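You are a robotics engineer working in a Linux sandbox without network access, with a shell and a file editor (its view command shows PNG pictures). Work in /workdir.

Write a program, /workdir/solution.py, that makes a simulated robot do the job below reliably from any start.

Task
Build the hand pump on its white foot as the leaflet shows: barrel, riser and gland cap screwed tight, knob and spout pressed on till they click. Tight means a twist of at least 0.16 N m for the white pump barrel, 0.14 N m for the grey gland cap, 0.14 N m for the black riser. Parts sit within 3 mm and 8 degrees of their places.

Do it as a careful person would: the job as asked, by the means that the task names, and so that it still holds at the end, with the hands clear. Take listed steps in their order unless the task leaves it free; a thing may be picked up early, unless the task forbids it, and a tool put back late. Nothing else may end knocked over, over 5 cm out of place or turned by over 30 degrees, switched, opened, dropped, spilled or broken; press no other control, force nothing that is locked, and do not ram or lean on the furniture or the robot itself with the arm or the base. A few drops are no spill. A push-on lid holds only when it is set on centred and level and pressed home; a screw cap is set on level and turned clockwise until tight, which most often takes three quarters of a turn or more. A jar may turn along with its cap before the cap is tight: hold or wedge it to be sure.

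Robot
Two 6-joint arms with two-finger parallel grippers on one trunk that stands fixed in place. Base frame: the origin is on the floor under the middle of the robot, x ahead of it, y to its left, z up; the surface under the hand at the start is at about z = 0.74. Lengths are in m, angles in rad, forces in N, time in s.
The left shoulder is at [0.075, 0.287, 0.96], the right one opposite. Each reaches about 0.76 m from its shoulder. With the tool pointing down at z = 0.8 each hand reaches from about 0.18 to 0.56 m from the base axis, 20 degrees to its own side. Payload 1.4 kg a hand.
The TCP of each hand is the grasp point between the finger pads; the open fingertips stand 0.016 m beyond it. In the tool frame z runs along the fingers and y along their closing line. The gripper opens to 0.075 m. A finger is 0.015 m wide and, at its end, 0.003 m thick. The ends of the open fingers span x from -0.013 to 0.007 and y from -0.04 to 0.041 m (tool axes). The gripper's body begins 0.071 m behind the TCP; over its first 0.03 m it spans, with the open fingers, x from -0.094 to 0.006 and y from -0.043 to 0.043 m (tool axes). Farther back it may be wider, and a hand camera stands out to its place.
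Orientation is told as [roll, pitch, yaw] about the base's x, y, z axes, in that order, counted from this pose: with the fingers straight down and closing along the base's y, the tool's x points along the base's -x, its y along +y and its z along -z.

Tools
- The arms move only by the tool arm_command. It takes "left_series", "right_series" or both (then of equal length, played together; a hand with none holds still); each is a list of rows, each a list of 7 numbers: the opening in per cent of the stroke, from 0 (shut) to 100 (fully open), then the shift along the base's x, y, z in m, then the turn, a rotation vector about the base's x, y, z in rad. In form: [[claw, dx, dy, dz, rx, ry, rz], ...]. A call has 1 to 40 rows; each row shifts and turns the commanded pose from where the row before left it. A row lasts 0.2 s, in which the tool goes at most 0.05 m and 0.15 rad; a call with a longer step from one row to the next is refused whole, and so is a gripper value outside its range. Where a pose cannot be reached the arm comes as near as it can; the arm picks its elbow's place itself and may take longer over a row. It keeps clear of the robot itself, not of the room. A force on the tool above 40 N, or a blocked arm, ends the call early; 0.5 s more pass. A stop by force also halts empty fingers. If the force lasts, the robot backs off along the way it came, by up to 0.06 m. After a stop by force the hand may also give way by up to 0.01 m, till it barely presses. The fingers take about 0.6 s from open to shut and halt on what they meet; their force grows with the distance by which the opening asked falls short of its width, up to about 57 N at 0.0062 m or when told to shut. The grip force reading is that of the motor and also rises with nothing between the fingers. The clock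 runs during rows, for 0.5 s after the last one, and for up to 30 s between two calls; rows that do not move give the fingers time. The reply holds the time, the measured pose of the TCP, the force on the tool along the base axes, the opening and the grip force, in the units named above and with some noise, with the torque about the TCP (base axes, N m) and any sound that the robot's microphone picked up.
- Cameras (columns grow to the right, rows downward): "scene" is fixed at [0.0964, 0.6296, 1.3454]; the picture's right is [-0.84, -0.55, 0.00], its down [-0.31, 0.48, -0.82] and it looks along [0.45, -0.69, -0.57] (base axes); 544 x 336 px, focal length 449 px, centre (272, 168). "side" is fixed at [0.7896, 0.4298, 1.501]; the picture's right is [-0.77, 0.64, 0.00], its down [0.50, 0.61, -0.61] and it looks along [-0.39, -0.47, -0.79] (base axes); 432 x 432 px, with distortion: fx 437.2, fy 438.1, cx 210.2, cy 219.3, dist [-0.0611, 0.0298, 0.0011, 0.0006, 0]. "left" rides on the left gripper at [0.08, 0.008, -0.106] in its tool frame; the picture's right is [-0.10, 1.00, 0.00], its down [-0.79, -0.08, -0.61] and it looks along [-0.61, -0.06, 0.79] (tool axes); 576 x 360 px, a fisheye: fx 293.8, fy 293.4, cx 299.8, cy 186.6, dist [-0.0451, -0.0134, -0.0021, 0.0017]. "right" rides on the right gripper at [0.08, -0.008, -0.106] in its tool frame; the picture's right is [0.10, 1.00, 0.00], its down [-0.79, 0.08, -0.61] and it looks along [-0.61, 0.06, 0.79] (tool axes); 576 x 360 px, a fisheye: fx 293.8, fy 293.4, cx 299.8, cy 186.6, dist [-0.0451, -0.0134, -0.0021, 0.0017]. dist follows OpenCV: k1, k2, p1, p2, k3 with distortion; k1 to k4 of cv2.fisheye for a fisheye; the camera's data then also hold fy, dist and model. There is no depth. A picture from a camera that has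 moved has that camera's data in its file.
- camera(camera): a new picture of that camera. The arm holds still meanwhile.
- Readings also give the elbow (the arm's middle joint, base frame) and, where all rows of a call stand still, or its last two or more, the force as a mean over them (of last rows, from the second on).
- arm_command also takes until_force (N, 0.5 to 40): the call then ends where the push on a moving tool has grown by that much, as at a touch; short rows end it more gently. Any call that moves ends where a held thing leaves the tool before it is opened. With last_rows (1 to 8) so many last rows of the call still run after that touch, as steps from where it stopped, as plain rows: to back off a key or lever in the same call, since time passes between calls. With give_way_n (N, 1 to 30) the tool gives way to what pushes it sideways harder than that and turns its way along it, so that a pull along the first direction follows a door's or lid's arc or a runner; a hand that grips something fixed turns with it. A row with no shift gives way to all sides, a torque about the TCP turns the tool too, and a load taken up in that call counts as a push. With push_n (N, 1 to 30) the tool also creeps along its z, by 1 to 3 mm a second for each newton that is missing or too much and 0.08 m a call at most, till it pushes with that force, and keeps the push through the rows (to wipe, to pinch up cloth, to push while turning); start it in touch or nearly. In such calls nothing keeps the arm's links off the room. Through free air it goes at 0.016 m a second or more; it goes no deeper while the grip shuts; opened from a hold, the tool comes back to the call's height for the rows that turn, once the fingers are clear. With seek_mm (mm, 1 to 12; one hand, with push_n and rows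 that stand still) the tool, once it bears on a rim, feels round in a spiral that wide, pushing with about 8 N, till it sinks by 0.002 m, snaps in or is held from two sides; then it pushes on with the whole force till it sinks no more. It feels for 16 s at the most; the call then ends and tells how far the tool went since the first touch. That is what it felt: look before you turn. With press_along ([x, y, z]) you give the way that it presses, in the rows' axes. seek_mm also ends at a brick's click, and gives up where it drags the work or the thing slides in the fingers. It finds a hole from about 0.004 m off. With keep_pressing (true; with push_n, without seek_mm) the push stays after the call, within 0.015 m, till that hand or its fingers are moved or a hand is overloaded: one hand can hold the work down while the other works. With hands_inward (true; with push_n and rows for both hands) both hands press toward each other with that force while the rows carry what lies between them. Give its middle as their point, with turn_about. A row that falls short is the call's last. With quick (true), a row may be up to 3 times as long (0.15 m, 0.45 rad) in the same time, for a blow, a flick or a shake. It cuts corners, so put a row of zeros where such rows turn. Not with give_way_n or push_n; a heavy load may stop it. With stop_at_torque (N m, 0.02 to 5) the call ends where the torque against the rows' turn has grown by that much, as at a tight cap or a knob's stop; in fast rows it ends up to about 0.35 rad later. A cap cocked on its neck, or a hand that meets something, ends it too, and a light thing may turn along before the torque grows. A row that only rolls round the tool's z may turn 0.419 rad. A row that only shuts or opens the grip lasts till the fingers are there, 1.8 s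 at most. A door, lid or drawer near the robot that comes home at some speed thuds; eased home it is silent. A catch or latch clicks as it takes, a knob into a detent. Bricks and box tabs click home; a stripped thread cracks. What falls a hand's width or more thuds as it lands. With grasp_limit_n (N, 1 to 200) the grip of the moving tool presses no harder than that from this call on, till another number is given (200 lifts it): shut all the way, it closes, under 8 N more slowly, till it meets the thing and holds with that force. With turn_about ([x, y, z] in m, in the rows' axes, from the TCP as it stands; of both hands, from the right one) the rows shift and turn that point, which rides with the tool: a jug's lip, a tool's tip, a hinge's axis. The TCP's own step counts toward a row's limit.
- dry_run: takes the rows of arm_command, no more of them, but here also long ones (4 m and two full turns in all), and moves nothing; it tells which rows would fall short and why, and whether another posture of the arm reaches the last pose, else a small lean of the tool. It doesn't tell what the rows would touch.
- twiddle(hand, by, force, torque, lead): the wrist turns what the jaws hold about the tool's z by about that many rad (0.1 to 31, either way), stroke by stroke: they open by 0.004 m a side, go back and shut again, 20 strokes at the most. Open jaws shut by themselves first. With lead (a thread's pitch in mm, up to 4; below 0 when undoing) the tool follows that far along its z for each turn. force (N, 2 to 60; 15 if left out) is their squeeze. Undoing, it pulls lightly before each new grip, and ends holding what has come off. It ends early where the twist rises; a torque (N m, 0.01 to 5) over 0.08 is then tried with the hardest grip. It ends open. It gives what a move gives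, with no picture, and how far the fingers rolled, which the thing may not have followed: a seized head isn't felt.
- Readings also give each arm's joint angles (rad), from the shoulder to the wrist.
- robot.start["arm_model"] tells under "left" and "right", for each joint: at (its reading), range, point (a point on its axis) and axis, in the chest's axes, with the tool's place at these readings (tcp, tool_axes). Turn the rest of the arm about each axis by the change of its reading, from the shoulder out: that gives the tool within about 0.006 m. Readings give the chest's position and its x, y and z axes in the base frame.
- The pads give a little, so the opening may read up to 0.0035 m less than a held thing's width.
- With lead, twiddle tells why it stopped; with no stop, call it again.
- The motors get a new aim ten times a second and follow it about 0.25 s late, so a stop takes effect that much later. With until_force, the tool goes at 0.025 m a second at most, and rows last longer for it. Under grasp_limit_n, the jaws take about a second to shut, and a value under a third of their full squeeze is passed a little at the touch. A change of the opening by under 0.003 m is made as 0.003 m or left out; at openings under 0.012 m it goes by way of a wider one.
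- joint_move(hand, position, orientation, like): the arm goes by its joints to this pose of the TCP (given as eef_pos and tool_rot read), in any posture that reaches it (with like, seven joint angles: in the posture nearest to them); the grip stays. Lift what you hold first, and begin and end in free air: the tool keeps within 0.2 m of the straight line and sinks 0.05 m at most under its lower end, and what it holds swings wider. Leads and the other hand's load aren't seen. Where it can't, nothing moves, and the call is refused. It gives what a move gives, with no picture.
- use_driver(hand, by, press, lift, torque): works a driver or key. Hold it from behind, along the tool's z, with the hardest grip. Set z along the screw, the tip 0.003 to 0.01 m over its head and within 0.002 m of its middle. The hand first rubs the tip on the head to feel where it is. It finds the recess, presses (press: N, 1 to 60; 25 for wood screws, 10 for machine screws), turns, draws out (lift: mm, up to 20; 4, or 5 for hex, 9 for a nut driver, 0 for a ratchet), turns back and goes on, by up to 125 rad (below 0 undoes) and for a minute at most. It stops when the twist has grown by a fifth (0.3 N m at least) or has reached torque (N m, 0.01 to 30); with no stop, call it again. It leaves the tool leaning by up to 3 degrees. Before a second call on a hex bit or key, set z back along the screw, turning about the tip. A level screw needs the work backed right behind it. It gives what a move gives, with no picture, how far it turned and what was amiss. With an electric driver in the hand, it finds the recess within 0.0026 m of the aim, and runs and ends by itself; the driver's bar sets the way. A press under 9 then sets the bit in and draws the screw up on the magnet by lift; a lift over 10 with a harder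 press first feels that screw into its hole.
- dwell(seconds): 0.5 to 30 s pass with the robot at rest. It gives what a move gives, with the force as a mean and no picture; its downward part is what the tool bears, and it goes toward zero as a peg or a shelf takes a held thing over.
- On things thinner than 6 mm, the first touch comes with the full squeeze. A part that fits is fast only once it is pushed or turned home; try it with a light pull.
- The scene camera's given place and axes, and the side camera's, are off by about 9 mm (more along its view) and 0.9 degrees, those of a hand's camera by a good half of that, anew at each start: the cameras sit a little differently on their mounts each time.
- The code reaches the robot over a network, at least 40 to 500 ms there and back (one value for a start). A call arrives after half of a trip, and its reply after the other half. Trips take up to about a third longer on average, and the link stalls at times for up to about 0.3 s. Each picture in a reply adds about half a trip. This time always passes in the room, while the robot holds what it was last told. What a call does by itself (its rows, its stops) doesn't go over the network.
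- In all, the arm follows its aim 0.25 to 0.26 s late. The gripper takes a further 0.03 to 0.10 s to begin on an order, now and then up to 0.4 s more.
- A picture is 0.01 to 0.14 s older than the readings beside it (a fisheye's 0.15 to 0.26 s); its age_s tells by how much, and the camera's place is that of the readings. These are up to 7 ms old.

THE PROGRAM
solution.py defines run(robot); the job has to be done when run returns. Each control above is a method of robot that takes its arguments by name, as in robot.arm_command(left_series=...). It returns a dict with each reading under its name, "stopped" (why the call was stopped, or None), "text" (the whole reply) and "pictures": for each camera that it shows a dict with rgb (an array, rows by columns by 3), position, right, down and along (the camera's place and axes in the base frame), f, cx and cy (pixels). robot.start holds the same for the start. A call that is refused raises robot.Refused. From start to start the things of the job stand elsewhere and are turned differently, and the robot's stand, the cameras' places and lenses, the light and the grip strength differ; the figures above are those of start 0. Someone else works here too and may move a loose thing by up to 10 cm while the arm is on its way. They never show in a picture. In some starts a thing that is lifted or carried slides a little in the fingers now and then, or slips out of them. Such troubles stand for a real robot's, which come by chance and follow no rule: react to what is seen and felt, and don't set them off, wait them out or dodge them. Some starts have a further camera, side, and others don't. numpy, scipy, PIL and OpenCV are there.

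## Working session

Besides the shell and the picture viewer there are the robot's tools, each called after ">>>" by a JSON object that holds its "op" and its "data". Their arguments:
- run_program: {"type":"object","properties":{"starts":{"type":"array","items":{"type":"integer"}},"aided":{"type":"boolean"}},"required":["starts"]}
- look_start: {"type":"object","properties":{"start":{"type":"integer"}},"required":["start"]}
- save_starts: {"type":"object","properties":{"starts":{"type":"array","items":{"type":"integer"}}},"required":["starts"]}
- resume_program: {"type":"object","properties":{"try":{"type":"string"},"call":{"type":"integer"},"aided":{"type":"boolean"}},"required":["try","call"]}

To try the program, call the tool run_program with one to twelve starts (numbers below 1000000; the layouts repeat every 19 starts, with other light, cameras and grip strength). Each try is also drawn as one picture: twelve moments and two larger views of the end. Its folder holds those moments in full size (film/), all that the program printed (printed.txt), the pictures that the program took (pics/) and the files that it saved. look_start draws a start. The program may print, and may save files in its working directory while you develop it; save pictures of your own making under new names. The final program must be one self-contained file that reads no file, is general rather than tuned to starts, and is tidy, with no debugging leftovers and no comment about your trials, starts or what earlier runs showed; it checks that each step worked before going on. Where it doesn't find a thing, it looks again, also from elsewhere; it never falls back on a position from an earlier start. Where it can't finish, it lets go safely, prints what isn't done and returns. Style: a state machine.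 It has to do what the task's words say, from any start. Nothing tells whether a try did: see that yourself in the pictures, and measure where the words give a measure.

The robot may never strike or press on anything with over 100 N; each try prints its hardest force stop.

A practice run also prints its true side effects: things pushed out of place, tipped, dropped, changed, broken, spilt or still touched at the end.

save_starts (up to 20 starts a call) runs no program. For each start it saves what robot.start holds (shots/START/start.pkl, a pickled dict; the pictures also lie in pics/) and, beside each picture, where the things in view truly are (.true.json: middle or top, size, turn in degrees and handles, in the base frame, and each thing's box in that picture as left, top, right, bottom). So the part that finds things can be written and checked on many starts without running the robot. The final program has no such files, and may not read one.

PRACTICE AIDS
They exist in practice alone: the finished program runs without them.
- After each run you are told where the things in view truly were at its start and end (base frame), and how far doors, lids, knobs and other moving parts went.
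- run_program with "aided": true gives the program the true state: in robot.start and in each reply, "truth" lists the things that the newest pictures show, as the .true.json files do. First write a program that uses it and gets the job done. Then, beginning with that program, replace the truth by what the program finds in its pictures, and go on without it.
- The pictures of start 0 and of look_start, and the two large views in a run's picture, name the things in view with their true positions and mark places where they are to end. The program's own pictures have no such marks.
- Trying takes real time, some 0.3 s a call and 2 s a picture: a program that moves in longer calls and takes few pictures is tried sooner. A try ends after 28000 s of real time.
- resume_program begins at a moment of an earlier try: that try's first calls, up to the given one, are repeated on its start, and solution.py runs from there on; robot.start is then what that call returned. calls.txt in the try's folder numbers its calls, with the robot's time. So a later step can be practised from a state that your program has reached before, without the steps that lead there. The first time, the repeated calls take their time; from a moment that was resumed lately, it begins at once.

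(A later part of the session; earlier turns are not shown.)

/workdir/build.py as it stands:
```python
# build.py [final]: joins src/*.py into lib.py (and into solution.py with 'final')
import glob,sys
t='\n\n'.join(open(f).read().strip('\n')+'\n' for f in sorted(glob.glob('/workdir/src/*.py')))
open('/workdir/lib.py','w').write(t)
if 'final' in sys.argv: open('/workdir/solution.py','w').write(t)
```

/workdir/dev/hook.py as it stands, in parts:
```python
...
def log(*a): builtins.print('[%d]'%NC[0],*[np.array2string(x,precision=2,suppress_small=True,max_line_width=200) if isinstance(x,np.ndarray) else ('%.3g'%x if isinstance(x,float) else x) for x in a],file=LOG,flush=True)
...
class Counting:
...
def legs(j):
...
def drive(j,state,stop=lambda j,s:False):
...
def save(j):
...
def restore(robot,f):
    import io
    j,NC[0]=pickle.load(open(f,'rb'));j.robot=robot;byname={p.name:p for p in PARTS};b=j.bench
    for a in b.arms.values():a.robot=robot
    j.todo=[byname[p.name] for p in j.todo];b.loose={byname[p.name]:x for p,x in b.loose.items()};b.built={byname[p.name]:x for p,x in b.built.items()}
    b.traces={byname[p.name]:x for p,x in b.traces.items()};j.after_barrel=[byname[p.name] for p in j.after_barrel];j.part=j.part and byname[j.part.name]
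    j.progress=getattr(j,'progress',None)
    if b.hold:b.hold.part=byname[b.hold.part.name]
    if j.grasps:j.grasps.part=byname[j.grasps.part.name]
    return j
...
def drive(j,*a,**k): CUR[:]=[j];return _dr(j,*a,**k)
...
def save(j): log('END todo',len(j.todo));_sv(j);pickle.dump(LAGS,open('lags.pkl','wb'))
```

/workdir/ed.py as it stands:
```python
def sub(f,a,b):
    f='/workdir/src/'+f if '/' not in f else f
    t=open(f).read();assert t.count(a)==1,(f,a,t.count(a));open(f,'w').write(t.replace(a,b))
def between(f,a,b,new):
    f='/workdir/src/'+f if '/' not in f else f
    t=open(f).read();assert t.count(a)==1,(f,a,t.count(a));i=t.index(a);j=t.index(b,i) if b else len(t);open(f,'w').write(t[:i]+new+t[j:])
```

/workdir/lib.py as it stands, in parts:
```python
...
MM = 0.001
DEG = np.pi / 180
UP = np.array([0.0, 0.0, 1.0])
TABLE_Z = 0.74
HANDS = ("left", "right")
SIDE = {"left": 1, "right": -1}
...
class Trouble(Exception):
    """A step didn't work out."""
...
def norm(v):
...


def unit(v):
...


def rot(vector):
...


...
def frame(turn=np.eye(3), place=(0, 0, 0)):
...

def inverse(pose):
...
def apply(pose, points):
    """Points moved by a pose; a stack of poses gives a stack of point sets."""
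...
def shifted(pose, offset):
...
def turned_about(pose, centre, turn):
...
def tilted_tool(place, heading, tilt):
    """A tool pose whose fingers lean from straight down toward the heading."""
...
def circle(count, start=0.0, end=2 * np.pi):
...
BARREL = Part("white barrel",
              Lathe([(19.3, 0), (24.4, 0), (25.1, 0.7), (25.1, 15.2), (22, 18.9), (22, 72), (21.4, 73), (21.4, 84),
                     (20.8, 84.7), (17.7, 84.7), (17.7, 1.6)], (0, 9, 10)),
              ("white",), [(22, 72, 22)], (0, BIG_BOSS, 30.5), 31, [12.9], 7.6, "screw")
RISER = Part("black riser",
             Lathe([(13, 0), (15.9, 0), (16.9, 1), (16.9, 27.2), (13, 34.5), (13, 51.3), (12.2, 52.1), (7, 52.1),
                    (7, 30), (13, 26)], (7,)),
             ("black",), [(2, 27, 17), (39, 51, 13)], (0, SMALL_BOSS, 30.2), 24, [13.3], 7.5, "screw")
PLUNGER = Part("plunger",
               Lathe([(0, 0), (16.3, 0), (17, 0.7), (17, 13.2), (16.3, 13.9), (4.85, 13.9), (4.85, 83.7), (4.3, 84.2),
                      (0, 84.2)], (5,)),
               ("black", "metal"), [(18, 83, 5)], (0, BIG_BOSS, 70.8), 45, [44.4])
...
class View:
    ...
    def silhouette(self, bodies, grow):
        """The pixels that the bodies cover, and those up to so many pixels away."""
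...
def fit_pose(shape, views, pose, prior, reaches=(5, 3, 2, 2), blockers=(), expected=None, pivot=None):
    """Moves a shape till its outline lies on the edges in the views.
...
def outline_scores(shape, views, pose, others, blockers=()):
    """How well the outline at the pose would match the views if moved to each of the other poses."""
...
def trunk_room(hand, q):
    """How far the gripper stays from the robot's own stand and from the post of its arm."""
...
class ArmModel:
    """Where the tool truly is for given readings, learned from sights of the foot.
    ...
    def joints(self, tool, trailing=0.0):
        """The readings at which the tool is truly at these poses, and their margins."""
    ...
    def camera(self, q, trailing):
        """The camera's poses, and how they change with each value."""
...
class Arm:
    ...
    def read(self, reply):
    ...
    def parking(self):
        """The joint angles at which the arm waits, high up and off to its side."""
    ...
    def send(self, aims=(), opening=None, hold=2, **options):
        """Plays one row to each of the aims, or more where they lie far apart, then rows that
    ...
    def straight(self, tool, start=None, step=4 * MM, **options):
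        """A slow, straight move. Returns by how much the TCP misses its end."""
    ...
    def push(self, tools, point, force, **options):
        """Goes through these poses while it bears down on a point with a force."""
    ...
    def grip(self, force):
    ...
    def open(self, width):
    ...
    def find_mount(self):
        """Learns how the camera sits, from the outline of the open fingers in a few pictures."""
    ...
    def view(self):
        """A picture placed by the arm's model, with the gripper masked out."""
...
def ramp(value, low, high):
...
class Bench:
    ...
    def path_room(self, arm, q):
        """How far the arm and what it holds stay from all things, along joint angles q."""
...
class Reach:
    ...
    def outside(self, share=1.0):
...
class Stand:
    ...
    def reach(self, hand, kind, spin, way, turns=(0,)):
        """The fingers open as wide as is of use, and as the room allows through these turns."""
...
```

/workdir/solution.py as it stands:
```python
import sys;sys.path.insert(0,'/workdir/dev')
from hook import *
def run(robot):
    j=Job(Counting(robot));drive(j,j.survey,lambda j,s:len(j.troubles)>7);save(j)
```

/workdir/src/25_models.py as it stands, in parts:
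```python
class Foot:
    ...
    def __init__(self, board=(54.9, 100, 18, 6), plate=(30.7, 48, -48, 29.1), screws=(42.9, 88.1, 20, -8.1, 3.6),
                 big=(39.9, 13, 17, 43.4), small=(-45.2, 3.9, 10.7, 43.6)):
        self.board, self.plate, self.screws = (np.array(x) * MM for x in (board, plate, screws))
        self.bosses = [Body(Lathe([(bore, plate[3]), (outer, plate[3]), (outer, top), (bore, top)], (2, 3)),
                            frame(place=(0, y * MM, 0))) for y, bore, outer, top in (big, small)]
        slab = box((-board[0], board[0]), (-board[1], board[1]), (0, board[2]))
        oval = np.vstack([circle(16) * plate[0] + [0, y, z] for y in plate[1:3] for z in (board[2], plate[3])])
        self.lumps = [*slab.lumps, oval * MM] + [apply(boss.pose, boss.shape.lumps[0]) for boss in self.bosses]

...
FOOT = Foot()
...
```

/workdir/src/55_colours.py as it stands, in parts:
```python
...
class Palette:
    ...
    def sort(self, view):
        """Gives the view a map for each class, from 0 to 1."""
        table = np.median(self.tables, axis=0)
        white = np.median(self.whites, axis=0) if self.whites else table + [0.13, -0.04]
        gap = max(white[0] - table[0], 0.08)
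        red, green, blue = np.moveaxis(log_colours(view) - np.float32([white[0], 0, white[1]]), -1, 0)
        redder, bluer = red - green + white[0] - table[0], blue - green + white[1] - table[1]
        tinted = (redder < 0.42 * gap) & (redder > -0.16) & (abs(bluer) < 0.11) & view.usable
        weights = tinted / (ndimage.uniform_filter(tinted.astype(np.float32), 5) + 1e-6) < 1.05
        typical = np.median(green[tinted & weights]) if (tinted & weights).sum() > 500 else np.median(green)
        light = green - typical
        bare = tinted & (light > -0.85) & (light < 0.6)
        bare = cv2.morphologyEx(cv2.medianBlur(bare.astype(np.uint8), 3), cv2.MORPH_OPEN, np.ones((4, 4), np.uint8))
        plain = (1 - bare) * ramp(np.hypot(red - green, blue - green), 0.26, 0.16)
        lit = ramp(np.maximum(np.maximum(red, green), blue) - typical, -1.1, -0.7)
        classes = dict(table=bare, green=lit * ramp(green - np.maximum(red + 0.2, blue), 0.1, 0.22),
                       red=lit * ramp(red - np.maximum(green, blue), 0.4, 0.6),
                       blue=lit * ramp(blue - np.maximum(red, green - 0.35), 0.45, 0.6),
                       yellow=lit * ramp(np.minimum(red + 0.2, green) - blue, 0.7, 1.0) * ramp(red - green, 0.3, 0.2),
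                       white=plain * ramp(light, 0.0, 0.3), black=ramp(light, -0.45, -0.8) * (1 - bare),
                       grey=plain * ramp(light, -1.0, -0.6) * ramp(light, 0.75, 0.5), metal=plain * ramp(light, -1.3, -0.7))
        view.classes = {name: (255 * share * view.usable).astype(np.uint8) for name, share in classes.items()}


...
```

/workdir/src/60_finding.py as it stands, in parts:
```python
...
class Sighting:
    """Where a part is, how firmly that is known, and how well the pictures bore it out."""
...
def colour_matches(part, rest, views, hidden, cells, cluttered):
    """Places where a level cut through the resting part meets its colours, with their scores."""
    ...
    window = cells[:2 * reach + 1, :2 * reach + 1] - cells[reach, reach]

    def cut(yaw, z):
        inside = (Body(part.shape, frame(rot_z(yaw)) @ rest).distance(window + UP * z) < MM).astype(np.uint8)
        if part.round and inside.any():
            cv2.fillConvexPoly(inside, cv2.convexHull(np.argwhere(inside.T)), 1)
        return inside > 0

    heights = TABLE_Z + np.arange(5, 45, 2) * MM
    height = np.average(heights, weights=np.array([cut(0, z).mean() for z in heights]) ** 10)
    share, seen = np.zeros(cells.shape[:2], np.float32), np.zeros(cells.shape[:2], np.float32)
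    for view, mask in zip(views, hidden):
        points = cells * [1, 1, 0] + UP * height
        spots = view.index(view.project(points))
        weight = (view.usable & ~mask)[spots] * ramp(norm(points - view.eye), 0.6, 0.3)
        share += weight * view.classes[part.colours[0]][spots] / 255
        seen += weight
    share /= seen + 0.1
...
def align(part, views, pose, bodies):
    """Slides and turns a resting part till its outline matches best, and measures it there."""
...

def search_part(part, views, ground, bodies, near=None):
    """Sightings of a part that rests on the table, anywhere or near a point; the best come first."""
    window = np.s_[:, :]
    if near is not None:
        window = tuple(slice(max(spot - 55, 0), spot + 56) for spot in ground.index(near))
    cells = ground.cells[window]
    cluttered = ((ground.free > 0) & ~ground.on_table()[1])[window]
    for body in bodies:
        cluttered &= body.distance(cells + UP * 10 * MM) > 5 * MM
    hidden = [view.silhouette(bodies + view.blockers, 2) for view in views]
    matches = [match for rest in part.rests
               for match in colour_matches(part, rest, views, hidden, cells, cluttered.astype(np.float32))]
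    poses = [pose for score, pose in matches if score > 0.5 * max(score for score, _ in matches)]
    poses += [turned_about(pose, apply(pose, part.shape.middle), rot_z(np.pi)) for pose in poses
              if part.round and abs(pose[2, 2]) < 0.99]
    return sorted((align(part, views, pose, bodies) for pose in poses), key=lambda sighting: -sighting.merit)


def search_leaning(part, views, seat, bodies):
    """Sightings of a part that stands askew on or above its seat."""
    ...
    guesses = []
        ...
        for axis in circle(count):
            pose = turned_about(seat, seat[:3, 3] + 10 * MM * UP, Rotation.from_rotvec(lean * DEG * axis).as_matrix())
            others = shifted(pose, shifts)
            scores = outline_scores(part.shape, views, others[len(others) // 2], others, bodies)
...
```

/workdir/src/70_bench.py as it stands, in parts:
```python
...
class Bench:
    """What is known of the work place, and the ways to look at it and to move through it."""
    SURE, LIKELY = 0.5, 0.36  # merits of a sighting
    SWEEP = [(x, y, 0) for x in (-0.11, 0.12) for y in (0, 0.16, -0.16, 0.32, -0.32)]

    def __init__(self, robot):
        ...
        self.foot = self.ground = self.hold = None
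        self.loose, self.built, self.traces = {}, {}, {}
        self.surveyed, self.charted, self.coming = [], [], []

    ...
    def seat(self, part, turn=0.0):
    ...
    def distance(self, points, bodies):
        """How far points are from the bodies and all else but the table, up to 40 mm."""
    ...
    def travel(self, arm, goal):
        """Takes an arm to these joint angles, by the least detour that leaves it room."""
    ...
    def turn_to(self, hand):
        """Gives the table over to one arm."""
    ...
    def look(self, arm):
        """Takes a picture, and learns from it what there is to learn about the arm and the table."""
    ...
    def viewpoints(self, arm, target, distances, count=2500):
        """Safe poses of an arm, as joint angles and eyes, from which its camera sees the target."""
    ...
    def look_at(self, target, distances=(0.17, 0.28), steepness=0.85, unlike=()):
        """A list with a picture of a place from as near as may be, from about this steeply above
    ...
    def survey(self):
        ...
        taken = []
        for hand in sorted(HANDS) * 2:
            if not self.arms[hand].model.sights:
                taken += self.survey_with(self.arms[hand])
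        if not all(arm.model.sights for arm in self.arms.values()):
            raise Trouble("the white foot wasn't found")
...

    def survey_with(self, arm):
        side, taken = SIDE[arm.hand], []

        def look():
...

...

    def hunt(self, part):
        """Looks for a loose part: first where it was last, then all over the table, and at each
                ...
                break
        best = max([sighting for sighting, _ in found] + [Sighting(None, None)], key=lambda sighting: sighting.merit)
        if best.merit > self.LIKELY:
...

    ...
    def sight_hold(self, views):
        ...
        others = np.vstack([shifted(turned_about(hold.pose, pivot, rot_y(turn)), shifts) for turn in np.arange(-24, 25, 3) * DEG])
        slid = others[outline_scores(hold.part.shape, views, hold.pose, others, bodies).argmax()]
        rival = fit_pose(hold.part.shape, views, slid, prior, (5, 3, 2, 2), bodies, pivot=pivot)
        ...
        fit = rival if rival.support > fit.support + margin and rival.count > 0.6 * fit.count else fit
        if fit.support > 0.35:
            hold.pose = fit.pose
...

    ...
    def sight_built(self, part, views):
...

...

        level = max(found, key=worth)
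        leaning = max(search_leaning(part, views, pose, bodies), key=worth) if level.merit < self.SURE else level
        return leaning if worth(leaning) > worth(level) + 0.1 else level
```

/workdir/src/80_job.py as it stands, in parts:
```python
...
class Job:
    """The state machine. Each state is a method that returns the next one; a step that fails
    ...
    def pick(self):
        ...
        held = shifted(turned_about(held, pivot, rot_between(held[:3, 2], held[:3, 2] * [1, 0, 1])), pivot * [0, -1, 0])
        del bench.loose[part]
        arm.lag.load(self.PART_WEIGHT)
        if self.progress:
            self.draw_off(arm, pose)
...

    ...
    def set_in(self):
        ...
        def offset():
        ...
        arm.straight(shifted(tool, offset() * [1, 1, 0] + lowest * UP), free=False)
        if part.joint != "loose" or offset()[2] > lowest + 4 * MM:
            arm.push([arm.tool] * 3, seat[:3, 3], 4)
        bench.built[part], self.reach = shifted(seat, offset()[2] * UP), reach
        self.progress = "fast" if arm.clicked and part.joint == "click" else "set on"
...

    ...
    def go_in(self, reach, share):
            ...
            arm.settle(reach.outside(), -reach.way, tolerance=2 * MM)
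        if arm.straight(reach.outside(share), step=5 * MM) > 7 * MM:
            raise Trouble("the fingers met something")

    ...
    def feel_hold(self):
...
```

```bash
cd /workdir && cat > e.py <<'EOF'
from ed import *
sub('55_colours.py','''white=plain * ramp(light, 0.0, 0.3), black=ramp(light, -0.45, -0.8) * (1 - bare),
''','''white=plain * (0.6 * ramp(light, -0.7, -0.35) + 0.4 * ramp(light, 0.0, 0.3)),
                       black=ramp(light, -0.45, -0.8) * (1 - bare),
''')
sub('80_job.py','''        if part.joint != "loose" or offset()[2] > lowest + 4 * MM:
            arm.push([arm.tool] * 3, seat[:3, 3], 4)
''','''        if part.joint != "loose" or offset()[2] > lowest + 2.8 * MM:
            arm.push([arm.tool] * 3, seat[:3, 3], 4)
            if offset()[2] > lowest + 2.8 * MM:
                raise Trouble("it doesn't go all the way in")
''')
sub('80_job.py','''        if arm.straight(reach.outside(share), step=5 * MM) > 7 * MM:
''','''        if arm.straight(reach.outside(share), step=5 * MM) > 4.5 * MM and arm.straight(reach.outside(share)) > 7 * MM:
''')
between('70_bench.py','        slid = others[outline_scores(hold','        if fit.support > 0.35:','''        starts = [others[outline_scores(hold.part.shape, views, hold.pose, others, bodies).argmax()]]
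        if len(views) > 1 and hold.part.round:
            starts += [turned_about(hold.pose, pivot, rot(axes[:, 0] * turn * DEG)) for turn in (-24, -12, 12, 24)]
        rivals = [fit_pose(hold.part.shape, views, start, prior, (5, 3, 2, 2), bodies, pivot=pivot) for start in starts]
        margins = [0.08 if len(views) == 1 else 0.0] + 4 * [0.07]
        fit = max([(fit, 0.0)] + [(rival, margin) for rival, margin in zip(rivals, margins) if rival.count > 0.6 * fit.count],
                  key=lambda option: option[0].support - option[1])[0]
''')
EOF
python e.py && python build.py; seg(){ awk -v a=$2 -v b=$3 '{n=substr($1,2)+0} n>=a&&n<=b' runs/$1/log.txt | grep -E -v '  in |settle|push' | cut -c1-120; echo ======; };  seg 037_start51 745 795; seg 037_start52 56 62;  seg 037_start52 205 222; seg 037_start53 682 715
```

```text
[750] VERIFY spout 
[751]   built 0.66 131 [-0.5 -0.8 65.9] [-0.1  1.7] yaw 73
[753]   built 0.63 242 [-0.4 -0.8 66.8] [0.6 1.7] yaw 72
[753] SWIVEL spout 
[759]   stroke right tilt 59 arc 81 w 12 op 35 z 116
[760]   grip 38 11.1 30.2
[766]    tw -6 -5 -4 -3 -5 -5
[769] VERIFY spout 
[770]   built 0.57 134 [ 0.3 -1.8 65.4] [-0.4  3.4] yaw 138
[772]   built 0.58 253 [ 0.2  0.1 64.5] [0.6 1.8] yaw 141
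[772] NOTE it isn't home
[772] SWIVEL spout 
[778]   stroke left tilt 51 arc 39 w 11 op 22 z 150
[779]   grip 38 11.1 33.5
[782]    tw -3 -5 -5
[785] VERIFY spout 
[786]   built 0.61 117 [ 1.4  0.5 66.6] [-1.1  0.6] yaw 179
[788]   built 0.64 259 [ 1.4 -0.  67.3] [-1.6  1.1] yaw -180
[788] NOTE it isn't home
[788] PRESS spout 
[793]   straight [-1.5  4.  -0.8]
[793]   stroke right tilt 30 arc -1 w 11 op 34 z 146
[794]   grip 200 10.8 51.3
======
[59] foot [0.49 0.09] strainer 0.71 valve 0.85 valve 0.76 knob 0.82 barrel 0.79 plunger 0.69 cap 0.72 riser 0.70 spout 0
[59] CK 0
[59] APPROACH strainer  |l t-10 z14 ->seat
[60] TROUBLE no free way for the arm
[60] RECOVER strainer 
[60] APPROACH strainer  |l t40 z15 ->seat
======
[211]    tw 5 4 6 7 3 10 6
[216]   STOP stopped in row 4 (left hand): the held thing left the tool; the commanded pose is now the measured one
[217]    tw 
[217] TROUBLE the hand was stopped in a stroke
[217] RECOVER barrel 
[220] VERIFY barrel 
[221]   built 0.58 254 [ 0.2  0.1 35.9] [0. 0.] yaw 58
======
[682]   built 0.80 152 [  0.3   0.1 142.4] [-0.6  0.7] yaw -178
[682] CK 8
[682] APPROACH spout  |r t90 z47 ->seat
[685] APPROACH spout  |r t90 z40 ->93(0.48,-0.19) |r t90 z47 ->seat
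[692]   straight [0.5 1.5 3.2]
[693]   straight [0.3 1.5 2.4]
[694]   grip 38 10.7 30.9
[695]   STOP stopped in row 10 (right hand): the held thing left the tool; the commanded pose is now the measured one
[696]   straight [-1.  -1.7 -2.7]
[696] TROUBLE it slipped out
[696] RECOVER spout 
[705]   hunt spout 0.58 [643.93 -82.69 747.94]
[705] APPROACH spout  |r t90 z47 ->seat
[707] APPROACH spout  |r t90 z40 ->93(0.53,-0.11) |r t80 z44 ->seat
[710] APPROACH spout  |r t90 z40 ->93(0.44,-0.17) |r t90 z47 ->seat
[713] TROUBLE no grasp takes it to its place
[713] RECOVER spout 
======
```

```bash
cd /workdir && cat > dev/tw.py <<'EOF'
import re,glob,sys,numpy as np
for r in sys.argv[1:]:
  for f in sorted(glob.glob('/workdir/runs/%s*/log.txt'%r)):
    part=None;S={};arc={}
    for l in open(f):
        t=l.split(']',1)[-1].split()
        if not t: continue
        if t[0].isupper() and t[0] not in('STOP','SOUND','NOTE','TROUBLE'): part=t[1] if t[0]=='SCREW' else None
        if part and t[0]=='stroke': S.setdefault(part,[]).append([])
        if part and t[0]=='tw': S[part][-1].append([int(x) for x in t[1:]])
    o=[]
    for p,G in S.items():
        steps=sum(len(s) for g in G for s in g[1:]);g=G[-1];free=[s for s in g[:-1] if len(s)==len(g[0])];m=np.median(free,axis=0)
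        ex=[a-b for s in g[1:] for a,b in zip(s,m)]
        o.append('%s %d° [%d] %s'%(p[0],steps*15,max(ex[:-5]+[0]),' '.join('%d'%x for x in ex[-4:])))
    print(f.split('/')[-2],' | '.join(o))
EOF
python dev/tw.py 035 037
```

```text
035_start1 b 1095° [5] 0 12 24 51 | r 1080° [7] 3 7 22 45 | c 1095° [6] -1 12 23 37
035_start2 b 1110° [0] 50 | r 1110° [6] -2 12 22 40 | c 1125° [4] 8 20 20 51
035_start5 b 1095° [5] 2 13 18 30 | r 1095° [5] 2 15 24 28 | c 1095° [7] 2 11 23 29
035_start7 b 1080° [6] -3 0 14 28 | r 1110° [7] 9 16 25 39 | c 1095° [4] 1 14 22 39
035_start8 b 1110° [6] 13 12 25 40 | r 1095° [5] 0 3 22 29 | c 1110° [7] 4 7 25 38
035_start9 b 1095° [6] 0 5 22 64 | r 1125° [5] 2 13 25 35 | c 1110° [6] 5 12 24 30
037_start2 b 1080° [5] 1 1 9 26 | r 1095° [6] 0 1 19 29 | c 1110° [6] 8 21 15 35
037_start48 b 1110° [5] 2 8 14 28 | r 1110° [4] 13 24 19 48 | c 1095° [5] 0 9 7 26
037_start50 b 1110° [6] 7 22 26 43 | r 1095° [5] 1 5 22 29 | c 1095° [5] 1 0 15 53
037_start51 b 1110° [6] 6 7 25 40 | r 1095° [4] -2 3 15 41 | c 1095° [5] 2 6 21 42
037_start52 b 1125° [5] 15 23 25 41 | r 1140° [5] 0 8 23 33 | c 1125° [4] 20 24 15 49
037_start53 b 1095° [4] 0 6 22 39 | r 1095° [5] 2 12 17 28 | c 1110° [7] 2 17 10 45
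```

```bash
cd /workdir && cat > e.py <<'EOF'
from ed import *
sub('60_finding.py','''    heights = TABLE_Z + np.arange(5, 45, 2) * MM
''','''    heights = apply(rest, part.skin)[:, 2].min() + np.arange(5, 45, 2) * MM
''')
sub('60_finding.py','''def search_part(part, views, ground, bodies, near=None):
    """Sightings of a part that rests on the table, anywhere or near a point; the best come first."""''','''def best_first(sightings):
    return sorted(sightings, key=lambda sighting: -sighting.merit)


def search_part(part, views, ground, bodies, near=None, level=0.0):
    """Sightings of a part that rests on the table, or at a level above it on the foot, which is the
    first of the bodies. The search goes everywhere, or near a point."""''')
sub('60_finding.py','''    hidden = [view.silhouette(bodies + view.blockers, 2) for view in views]
    matches = [match for rest in part.rests
               for match in colour_matches(part, rest, views, hidden, cells, cluttered.astype(np.float32))]
''','''    if level:
        cluttered = bodies[0].distance(cells + UP * level) > 25 * MM
    hidden = [view.silhouette((bodies[1:] if level else bodies) + view.blockers, 2) for view in views]
    matches = [match for rest in part.rests
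               for match in colour_matches(part, shifted(rest, level * UP), views, hidden, cells, cluttered.astype(np.float32))]
''')
sub('60_finding.py','''    return sorted((align(part, views, pose, bodies) for pose in poses), key=lambda sighting: -sighting.merit)''','''    return best_first(align(part, views, pose, bodies) for pose in poses)''')
between('60_finding.py','def search_leaning(','            others = shifted(pose, shifts)','''def search_leaning(part, views, level, bodies, pivot, lowest, highest):
    """Sightings of a part that leans away from a level pose about a pivot, at heights in a range."""
    shifts = np.mgrid[-6:7:2, -6:7:2, lowest / MM:highest / MM:2].reshape(3, -1).T * MM
    guesses = []
    for lean, count in ((8, 6), (16, 12), (25, 16)):
        for axis in circle(count):
            pose = turned_about(level, apply(level, pivot), rot(lean * DEG * axis))
''')
sub('70_bench.py','''        leaning = max(search_leaning(part, views, pose, bodies), key=worth) if level.merit < self.SURE else level
''','''        if level.merit > self.SURE:
            return level
        leaning = max(search_leaning(part, views, pose, bodies, 10 * MM * UP, 0, part.entry + 4 * MM), key=worth)
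''')
sub('70_bench.py','''        self.loose, self.built, self.traces = {}, {}, {}
''','''        self.loose, self.built, self.traces, self.handled = {}, {}, {}, set()
''')
between('70_bench.py','    def hunt(','        best = max([sighting for sighting, _ in found]','''    def search_near(self, part, views, spot):
        """Sightings of a loose part near a spot. One that was in hand may have fallen onto the foot."""
        bodies = self.bodies()
        found = search_part(part, views, self.ground, bodies, spot)
        if part in self.handled and bodies[0].distance(spot) < 70 * MM and not (found and found[0].merit > 0.6):
            for level in FOOT.levels:
                found += search_part(part, views, self.ground, bodies, spot, level)
            for guess in best_first(found)[:3]:
                if len(views) > 1 and 0.1 < guess.merit < 0.6:
                    for sighting in search_leaning(part, views[-3:], guess.pose, bodies, part.shape.middle, -8 * MM, 12 * MM):
                        sighting.merit -= 0.06
                        found.append(sighting)
        return best_first(found)

    def hunt(self, part):
        """Looks for a loose part: first where it was last, then all over the table, and at each
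        likely place from close by. Returns whether it was found."""
        spots, views, found = apply(self.foot, np.array(self.SWEEP)), [], []
        if part in self.traces:
            trace = np.array([*self.traces[part][:2], TABLE_Z])
            spots = [trace, trace, *sorted(spots, key=lambda spot: norm(spot - trace))]
        for spot in spots:
            views += self.look_at(spot, (0.22, 0.32), unlike=views[-1:])
            for guess in self.search_near(part, views, spot)[:2]:
                middle = apply(guess.pose, part.shape.middle)
                if guess.merit > 0.22 and all(norm(middle - place) > 30 * MM for _, place in found):
                    close = self.look_at(middle, steepness=0.95)
                    close += self.look_at(middle, steepness=0.7, unlike=close)
                    found.append(((self.search_near(part, close, middle) + [Sighting(None, None)])[0], middle))
            if any(sighting.merit > self.SURE for sighting, _ in found):
                break
''')
sub('25_models.py','''        self.bosses = [Body''','''        self.levels = self.board[2], self.plate[3]
        self.bosses = [Body''')
sub('80_job.py','''        del bench.loose[part]
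''','''        del bench.loose[part]
        bench.handled.add(part)
''')
sub('70_bench.py','''        for hand in sorted(HANDS) * 2:
            if not self.arms[hand].model.sights:
                taken += self.survey_with(self.arms[hand])
''','''        for lookouts, arm in product(self.LOOKOUTS, self.arms.values()):
            if not arm.model.sights:
                taken += self.survey_with(arm, lookouts)
''')
sub('70_bench.py','''    SWEEP = [''','''    LOOKOUTS = ([(0.42, 0.28, 0, 15), (0.42, 0.08, -15, 20), (0.44, 0.14, -45, 25)],  # x, y to its side, heading, tilt
                [(0.44, 0.3, 20, 25), (0.33, 0.12, -15, 10), (0.4, 0.0, -35, 25)])
    SWEEP = [''')
between('70_bench.py','    def survey_with(','    def search_near(','''    def survey_with(self, arm, lookouts):
        """Has one arm look for the foot from high up, then at the foot from where that teaches most,
        then at its half of the table. Returns the views with the arm's state at each."""
        side, taken = SIDE[arm.hand], []

        def look_from(q=None):
            with suppress(Trouble):
                if q is not None:
                    self.travel(arm, q)
                taken.append((arm, self.look(arm), arm.q, arm.trailing))

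        self.turn_to(arm.hand)
        for x, y, heading, tilt in lookouts:
            arm.run([arm.model.joints(tilted_tool((x, y * side, 0.935), heading * side * DEG, tilt * DEG))[0]])
            if not taken:
                arm.find_mount()
            look_from()
        if not arm.model.sights:
            arm.run([arm.parking()])
            return []
        q, _ = self.viewpoints(arm, apply(self.foot, FOOT.middle), (0.2, 0.34))
        slopes = arm.model.camera(q, 0 * q)[1] if len(q) else None
        for _ in range(min(6, len(q))):
            doubts = slopes @ arm.model.doubt @ slopes.transpose(0, 2, 1) + 3 * ArmModel.SCATTER
            best = np.linalg.slogdet(doubts)[1].argmax()
            slopes[best] = 0
            look_from(q[best])
        for x, y in ((0.14, 0.04), (0.12, 0.25), (-0.08, 0.25), (-0.13, 0.06)):
            target = apply(self.foot, np.array([x, y * side, 0]))
            q, eyes = self.viewpoints(arm, target, (0.24, 0.34))
            if len(q):
                look_from(q[unit(eyes - target)[:, 2].argmax()])
        return taken

''')
sub('/workdir/dev/hook.py',"    j.progress=getattr(j,'progress',None)\n","    j.progress=getattr(j,'progress',None);b.handled={byname[p.name] for p in getattr(b,'handled',())}\n")
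EOF
python e.py && python build.py && cat > dev/t.py <<'EOF'
from util import *
for L in Bench.LOOKOUTS:
    for x,y,h,t in L: q,m=ArmModel('left').joints(tilted_tool((x,y,.935),h*DEG,t*DEG));print(q.round(2),m.round(2),trunk_room('left',q).round(3))
EOF
python dev/t.py; cat > dev/drop.py <<'EOF'
# drop.py run ck dx dy dz [stop_todo]: resumes and lets the next part fall near its seat (test of the recovery)
import sys,re
run,ck,dx,dy,dz=sys.argv[1:6]
open('/workdir/solution.py','w').write('''import sys;sys.path.insert(0,'/workdir/dev')
from hook import *
def run(robot):
    j=restore(Counting(robot),'/workdir/runs/%s/%s.ck');oh=Job.hover;n=len(j.todo);done=[]
    def hv(s,pose,**k):
        if not done and s.legs[0].goal.seat:
            done.append(1);b=s.bench;a=b.hold.arm;b.travel(a,a.model.joints(pose@inverse(b.hold.pose))[0])
            a.straight(shifted(a.tool,b.foot[:3,:3]@np.array([%s,%s,0])*MM));a.straight(shifted(a.tool,UP*%s*MM));a.open(b.hold.width+.012);a.grip(38);log('DROPPED')
            s.feel_hold()
        return oh(s,pose,**k)
    Job.hover=hv
    drive(j,j.next_part,lambda j,s:len(j.troubles)>6 or len(j.todo)<n);save(j)
'''%(run,ck,dx,dy,dz))
print(run,re.search(r'\[(\d+)\] CK %s\n'%ck,open('/workdir/runs/%s/log.txt'%run).read()).group(1))
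EOF
python dev/drop.py 037_start53 1 -38 -25 -25
```

```text
[0.06 0.28 1.67 0.89 1.59 0.05] 0.64 0.139
[0.56 0.44 1.46 0.87 1.67 0.28] 0.67 0.142
[ 0.37  0.33  1.62  0.74  1.4  -0.38] 0.79 0.152
[0.03 0.21 1.78 0.7  1.73 0.35] 0.83 0.141
[0.57 0.22 1.74 0.98 1.62 0.31] 0.56 0.135
[0.73 0.48 1.42 0.77 1.62 0.11] 0.77 0.132
037_start53 88
```

```bash
cd /workdir && cat > dev/drops.py <<'EOF'
import sys;sys.path.insert(0,'/workdir/dev')
from hook import *
def run(robot):
    j=Job(Counting(robot));oh=Job.hover;done=[];R=np.random.default_rng(int(robot.start['left_eef_pos'][0]*1e4))
    def hv(s,pose,**k):
        if s.part not in done and s.legs[0].goal.seat:
            done.append(s.part);b=s.bench;a=b.hold.arm
            for _ in range(300):
                p=frame(pose[:3,:3],apply(b.foot,R.uniform([-.055,-.1,.035],[.055,.1,.075+_*.0003])))
                q,m=a.model.joints(p@inverse(b.hold.pose))
                if m>.1 and b.path_room(a,q[None])[0]>.012:
                    b.travel(a,q);a.open(b.hold.width+.02);a.send(hold=4);a.grip(38);log('NOTE dropped at',apply(inverse(b.foot),p[:3,3])*1e3)
                    raise Trouble('(test)')
        return oh(s,pose,**k)
    Job.hover=hv
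    state=j.survey
    while True:
        state=drive(j,state,lambda j,s:len(j.troubles)>5)
        if not state or j.part in (BARREL,RISER,PLUNGER) or j.bench.hold or len(j.todo)<2: break
        log('NOTE SKIP');j.todo.remove(j.part);j.troubles=[];state=j.next_part
    save(j)
EOF
cp dev/drops.py solution.py
```

```text
(no output)
```

>>> {"op": "run_program", "data": {"starts": [11,16,18]}}

```text
start 11: the program ran to its end; ended at 1804 s after 667 calls; force stops 0; side effects: none; picture: runs/038_start11/film.png
truly, at the start (base frame, m): green strainer middle [0.385, 0.03, 0.751], turned -149.0 degrees; red inlet valve middle [0.528, -0.22, 0.751], turned 83.0 degrees; yellow outlet valve middle [0.342, -0.018, 0.751], turned -104.0 degrees; pump plunger middle [0.581, 0.318, 0.782], turned 8.0 degrees; white pump barrel middle [0.595, 0.187, 0.764], turned 117.0 degrees; black riser middle [0.392, -0.223, 0.757], turned -43.0 degrees; grey gland cap middle [0.588, -0.043, 0.749], turned -113.0 degrees; blue pump knob middle [0.411, 0.296, 0.753], turned -61.0 degrees; swivel spout middle [0.367, -0.105, 0.748], turned -46.0 degrees; black dust cap middle [0.405, -0.315, 0.75], turned -90.0 degrees; round charger middle [0.485, -0.32, 0.757], turned -90.0 degrees; red blade fuse middle [0.385, -0.397, 0.754], turned -90.0 degrees
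truly, at the end (base frame, m): green strainer middle [0.49, 0.12, 0.781], turned 85.0 degrees; red inlet valve middle [0.489, 0.12, 0.79], turned 1.0 degrees; yellow outlet valve middle [0.49, 0.035, 0.782], turned -90.0 degrees; pump plunger middle [0.581, 0.318, 0.782], turned 8.0 degrees; white pump barrel middle [0.49, 0.12, 0.813], turned 3.0 degrees; black riser middle [0.576, -0.044, 0.775], turned 47.0 degrees; grey gland cap middle [0.588, -0.043, 0.749], turned -113.0 degrees; blue pump knob middle [0.411, 0.296, 0.753], turned -61.0 degrees; swivel spout middle [0.366, -0.106, 0.748], turned -48.0 degrees; red blade fuse middle [0.385, -0.397, 0.754], turned -90.0 degrees; blue blade fuse middle [0.385, -0.445, 0.754], turned -90.0 degrees; black dust cap middle [0.405, -0.315, 0.75], turned -90.0 degrees; orange blade fuse middle [0.385, -0.493, 0.754], turned -90.0 degrees; round charger middle [0.485, -0.32, 0.757], turned -90.0 degrees; switch panel fascia middle [0.52, -0.53, 0.782], turned -90.0 degrees; battery voltmeter middle [0.56, -0.32, 0.754], turned -90.0 degrees

start 16: the simulator could not run this start; take another

start 18: the program ran to its end; ended at 2135 s after 749 calls; force stops 0; side effects: pump riser on the floor; picture: runs/038_start18/film.png
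truly, at the start (base frame, m): green strainer middle [0.599, 0.203, 0.751], turned -91.0 degrees; red inlet valve middle [0.39, 0.09, 0.751], turned 148.0 degrees; yellow outlet valve middle [0.338, -0.045, 0.751], turned 162.0 degrees; pump plunger middle [0.616, 0.054, 0.782], turned 110.0 degrees; white pump barrel middle [0.57, 0.271, 0.764], turned -171.0 degrees; black riser middle [0.597, -0.201, 0.757], turned 54.0 degrees; grey gland cap middle [0.344, 0.362, 0.749], turned -62.0 degrees; blue pump knob middle [0.33, 0.057, 0.753], turned 140.0 degrees; swivel spout middle [0.506, -0.068, 0.748], turned 147.0 degrees; red blade fuse middle [0.385, -0.397, 0.754], turned -90.0 degrees; blue blade fuse middle [0.385, -0.445, 0.754], turned -90.0 degrees; orange blade fuse middle [0.385, -0.493, 0.754], turned -90.0 degrees; black dust cap middle [0.405, -0.315, 0.75], turned -90.0 degrees; round charger middle [0.485, -0.32, 0.757], turned -90.0 degrees; switch panel fascia middle [0.52, -0.53, 0.782], turned -90.0 degrees; battery voltmeter middle [0.56, -0.32, 0.754], turned -90.0 degrees
truly, at the end (base frame, m): green strainer middle [0.489, 0.12, 0.781], turned -150.0 degrees; red inlet valve middle [0.489, 0.12, 0.79], turned 89.0 degrees; yellow outlet valve middle [0.49, 0.034, 0.782], turned 172.0 degrees; pump plunger middle [0.616, 0.054, 0.782], turned 110.0 degrees; white pump barrel middle [0.49, 0.12, 0.813], turned -88.0 degrees; black riser middle [0.513, 0.562, 0.017], turned -21.0 degrees; grey gland cap middle [0.344, 0.362, 0.749], turned -62.0 degrees; blue pump knob middle [0.33, 0.057, 0.753], turned 140.0 degrees; swivel spout middle [0.506, -0.068, 0.748], turned 147.0 degrees; black dust cap middle [0.405, -0.315, 0.75], turned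 -90.0 degrees; round charger middle [0.485, -0.32, 0.757], turned -90.0 degrees; red blade fuse middle [0.385, -0.397, 0.754], turned -90.0 degrees
```

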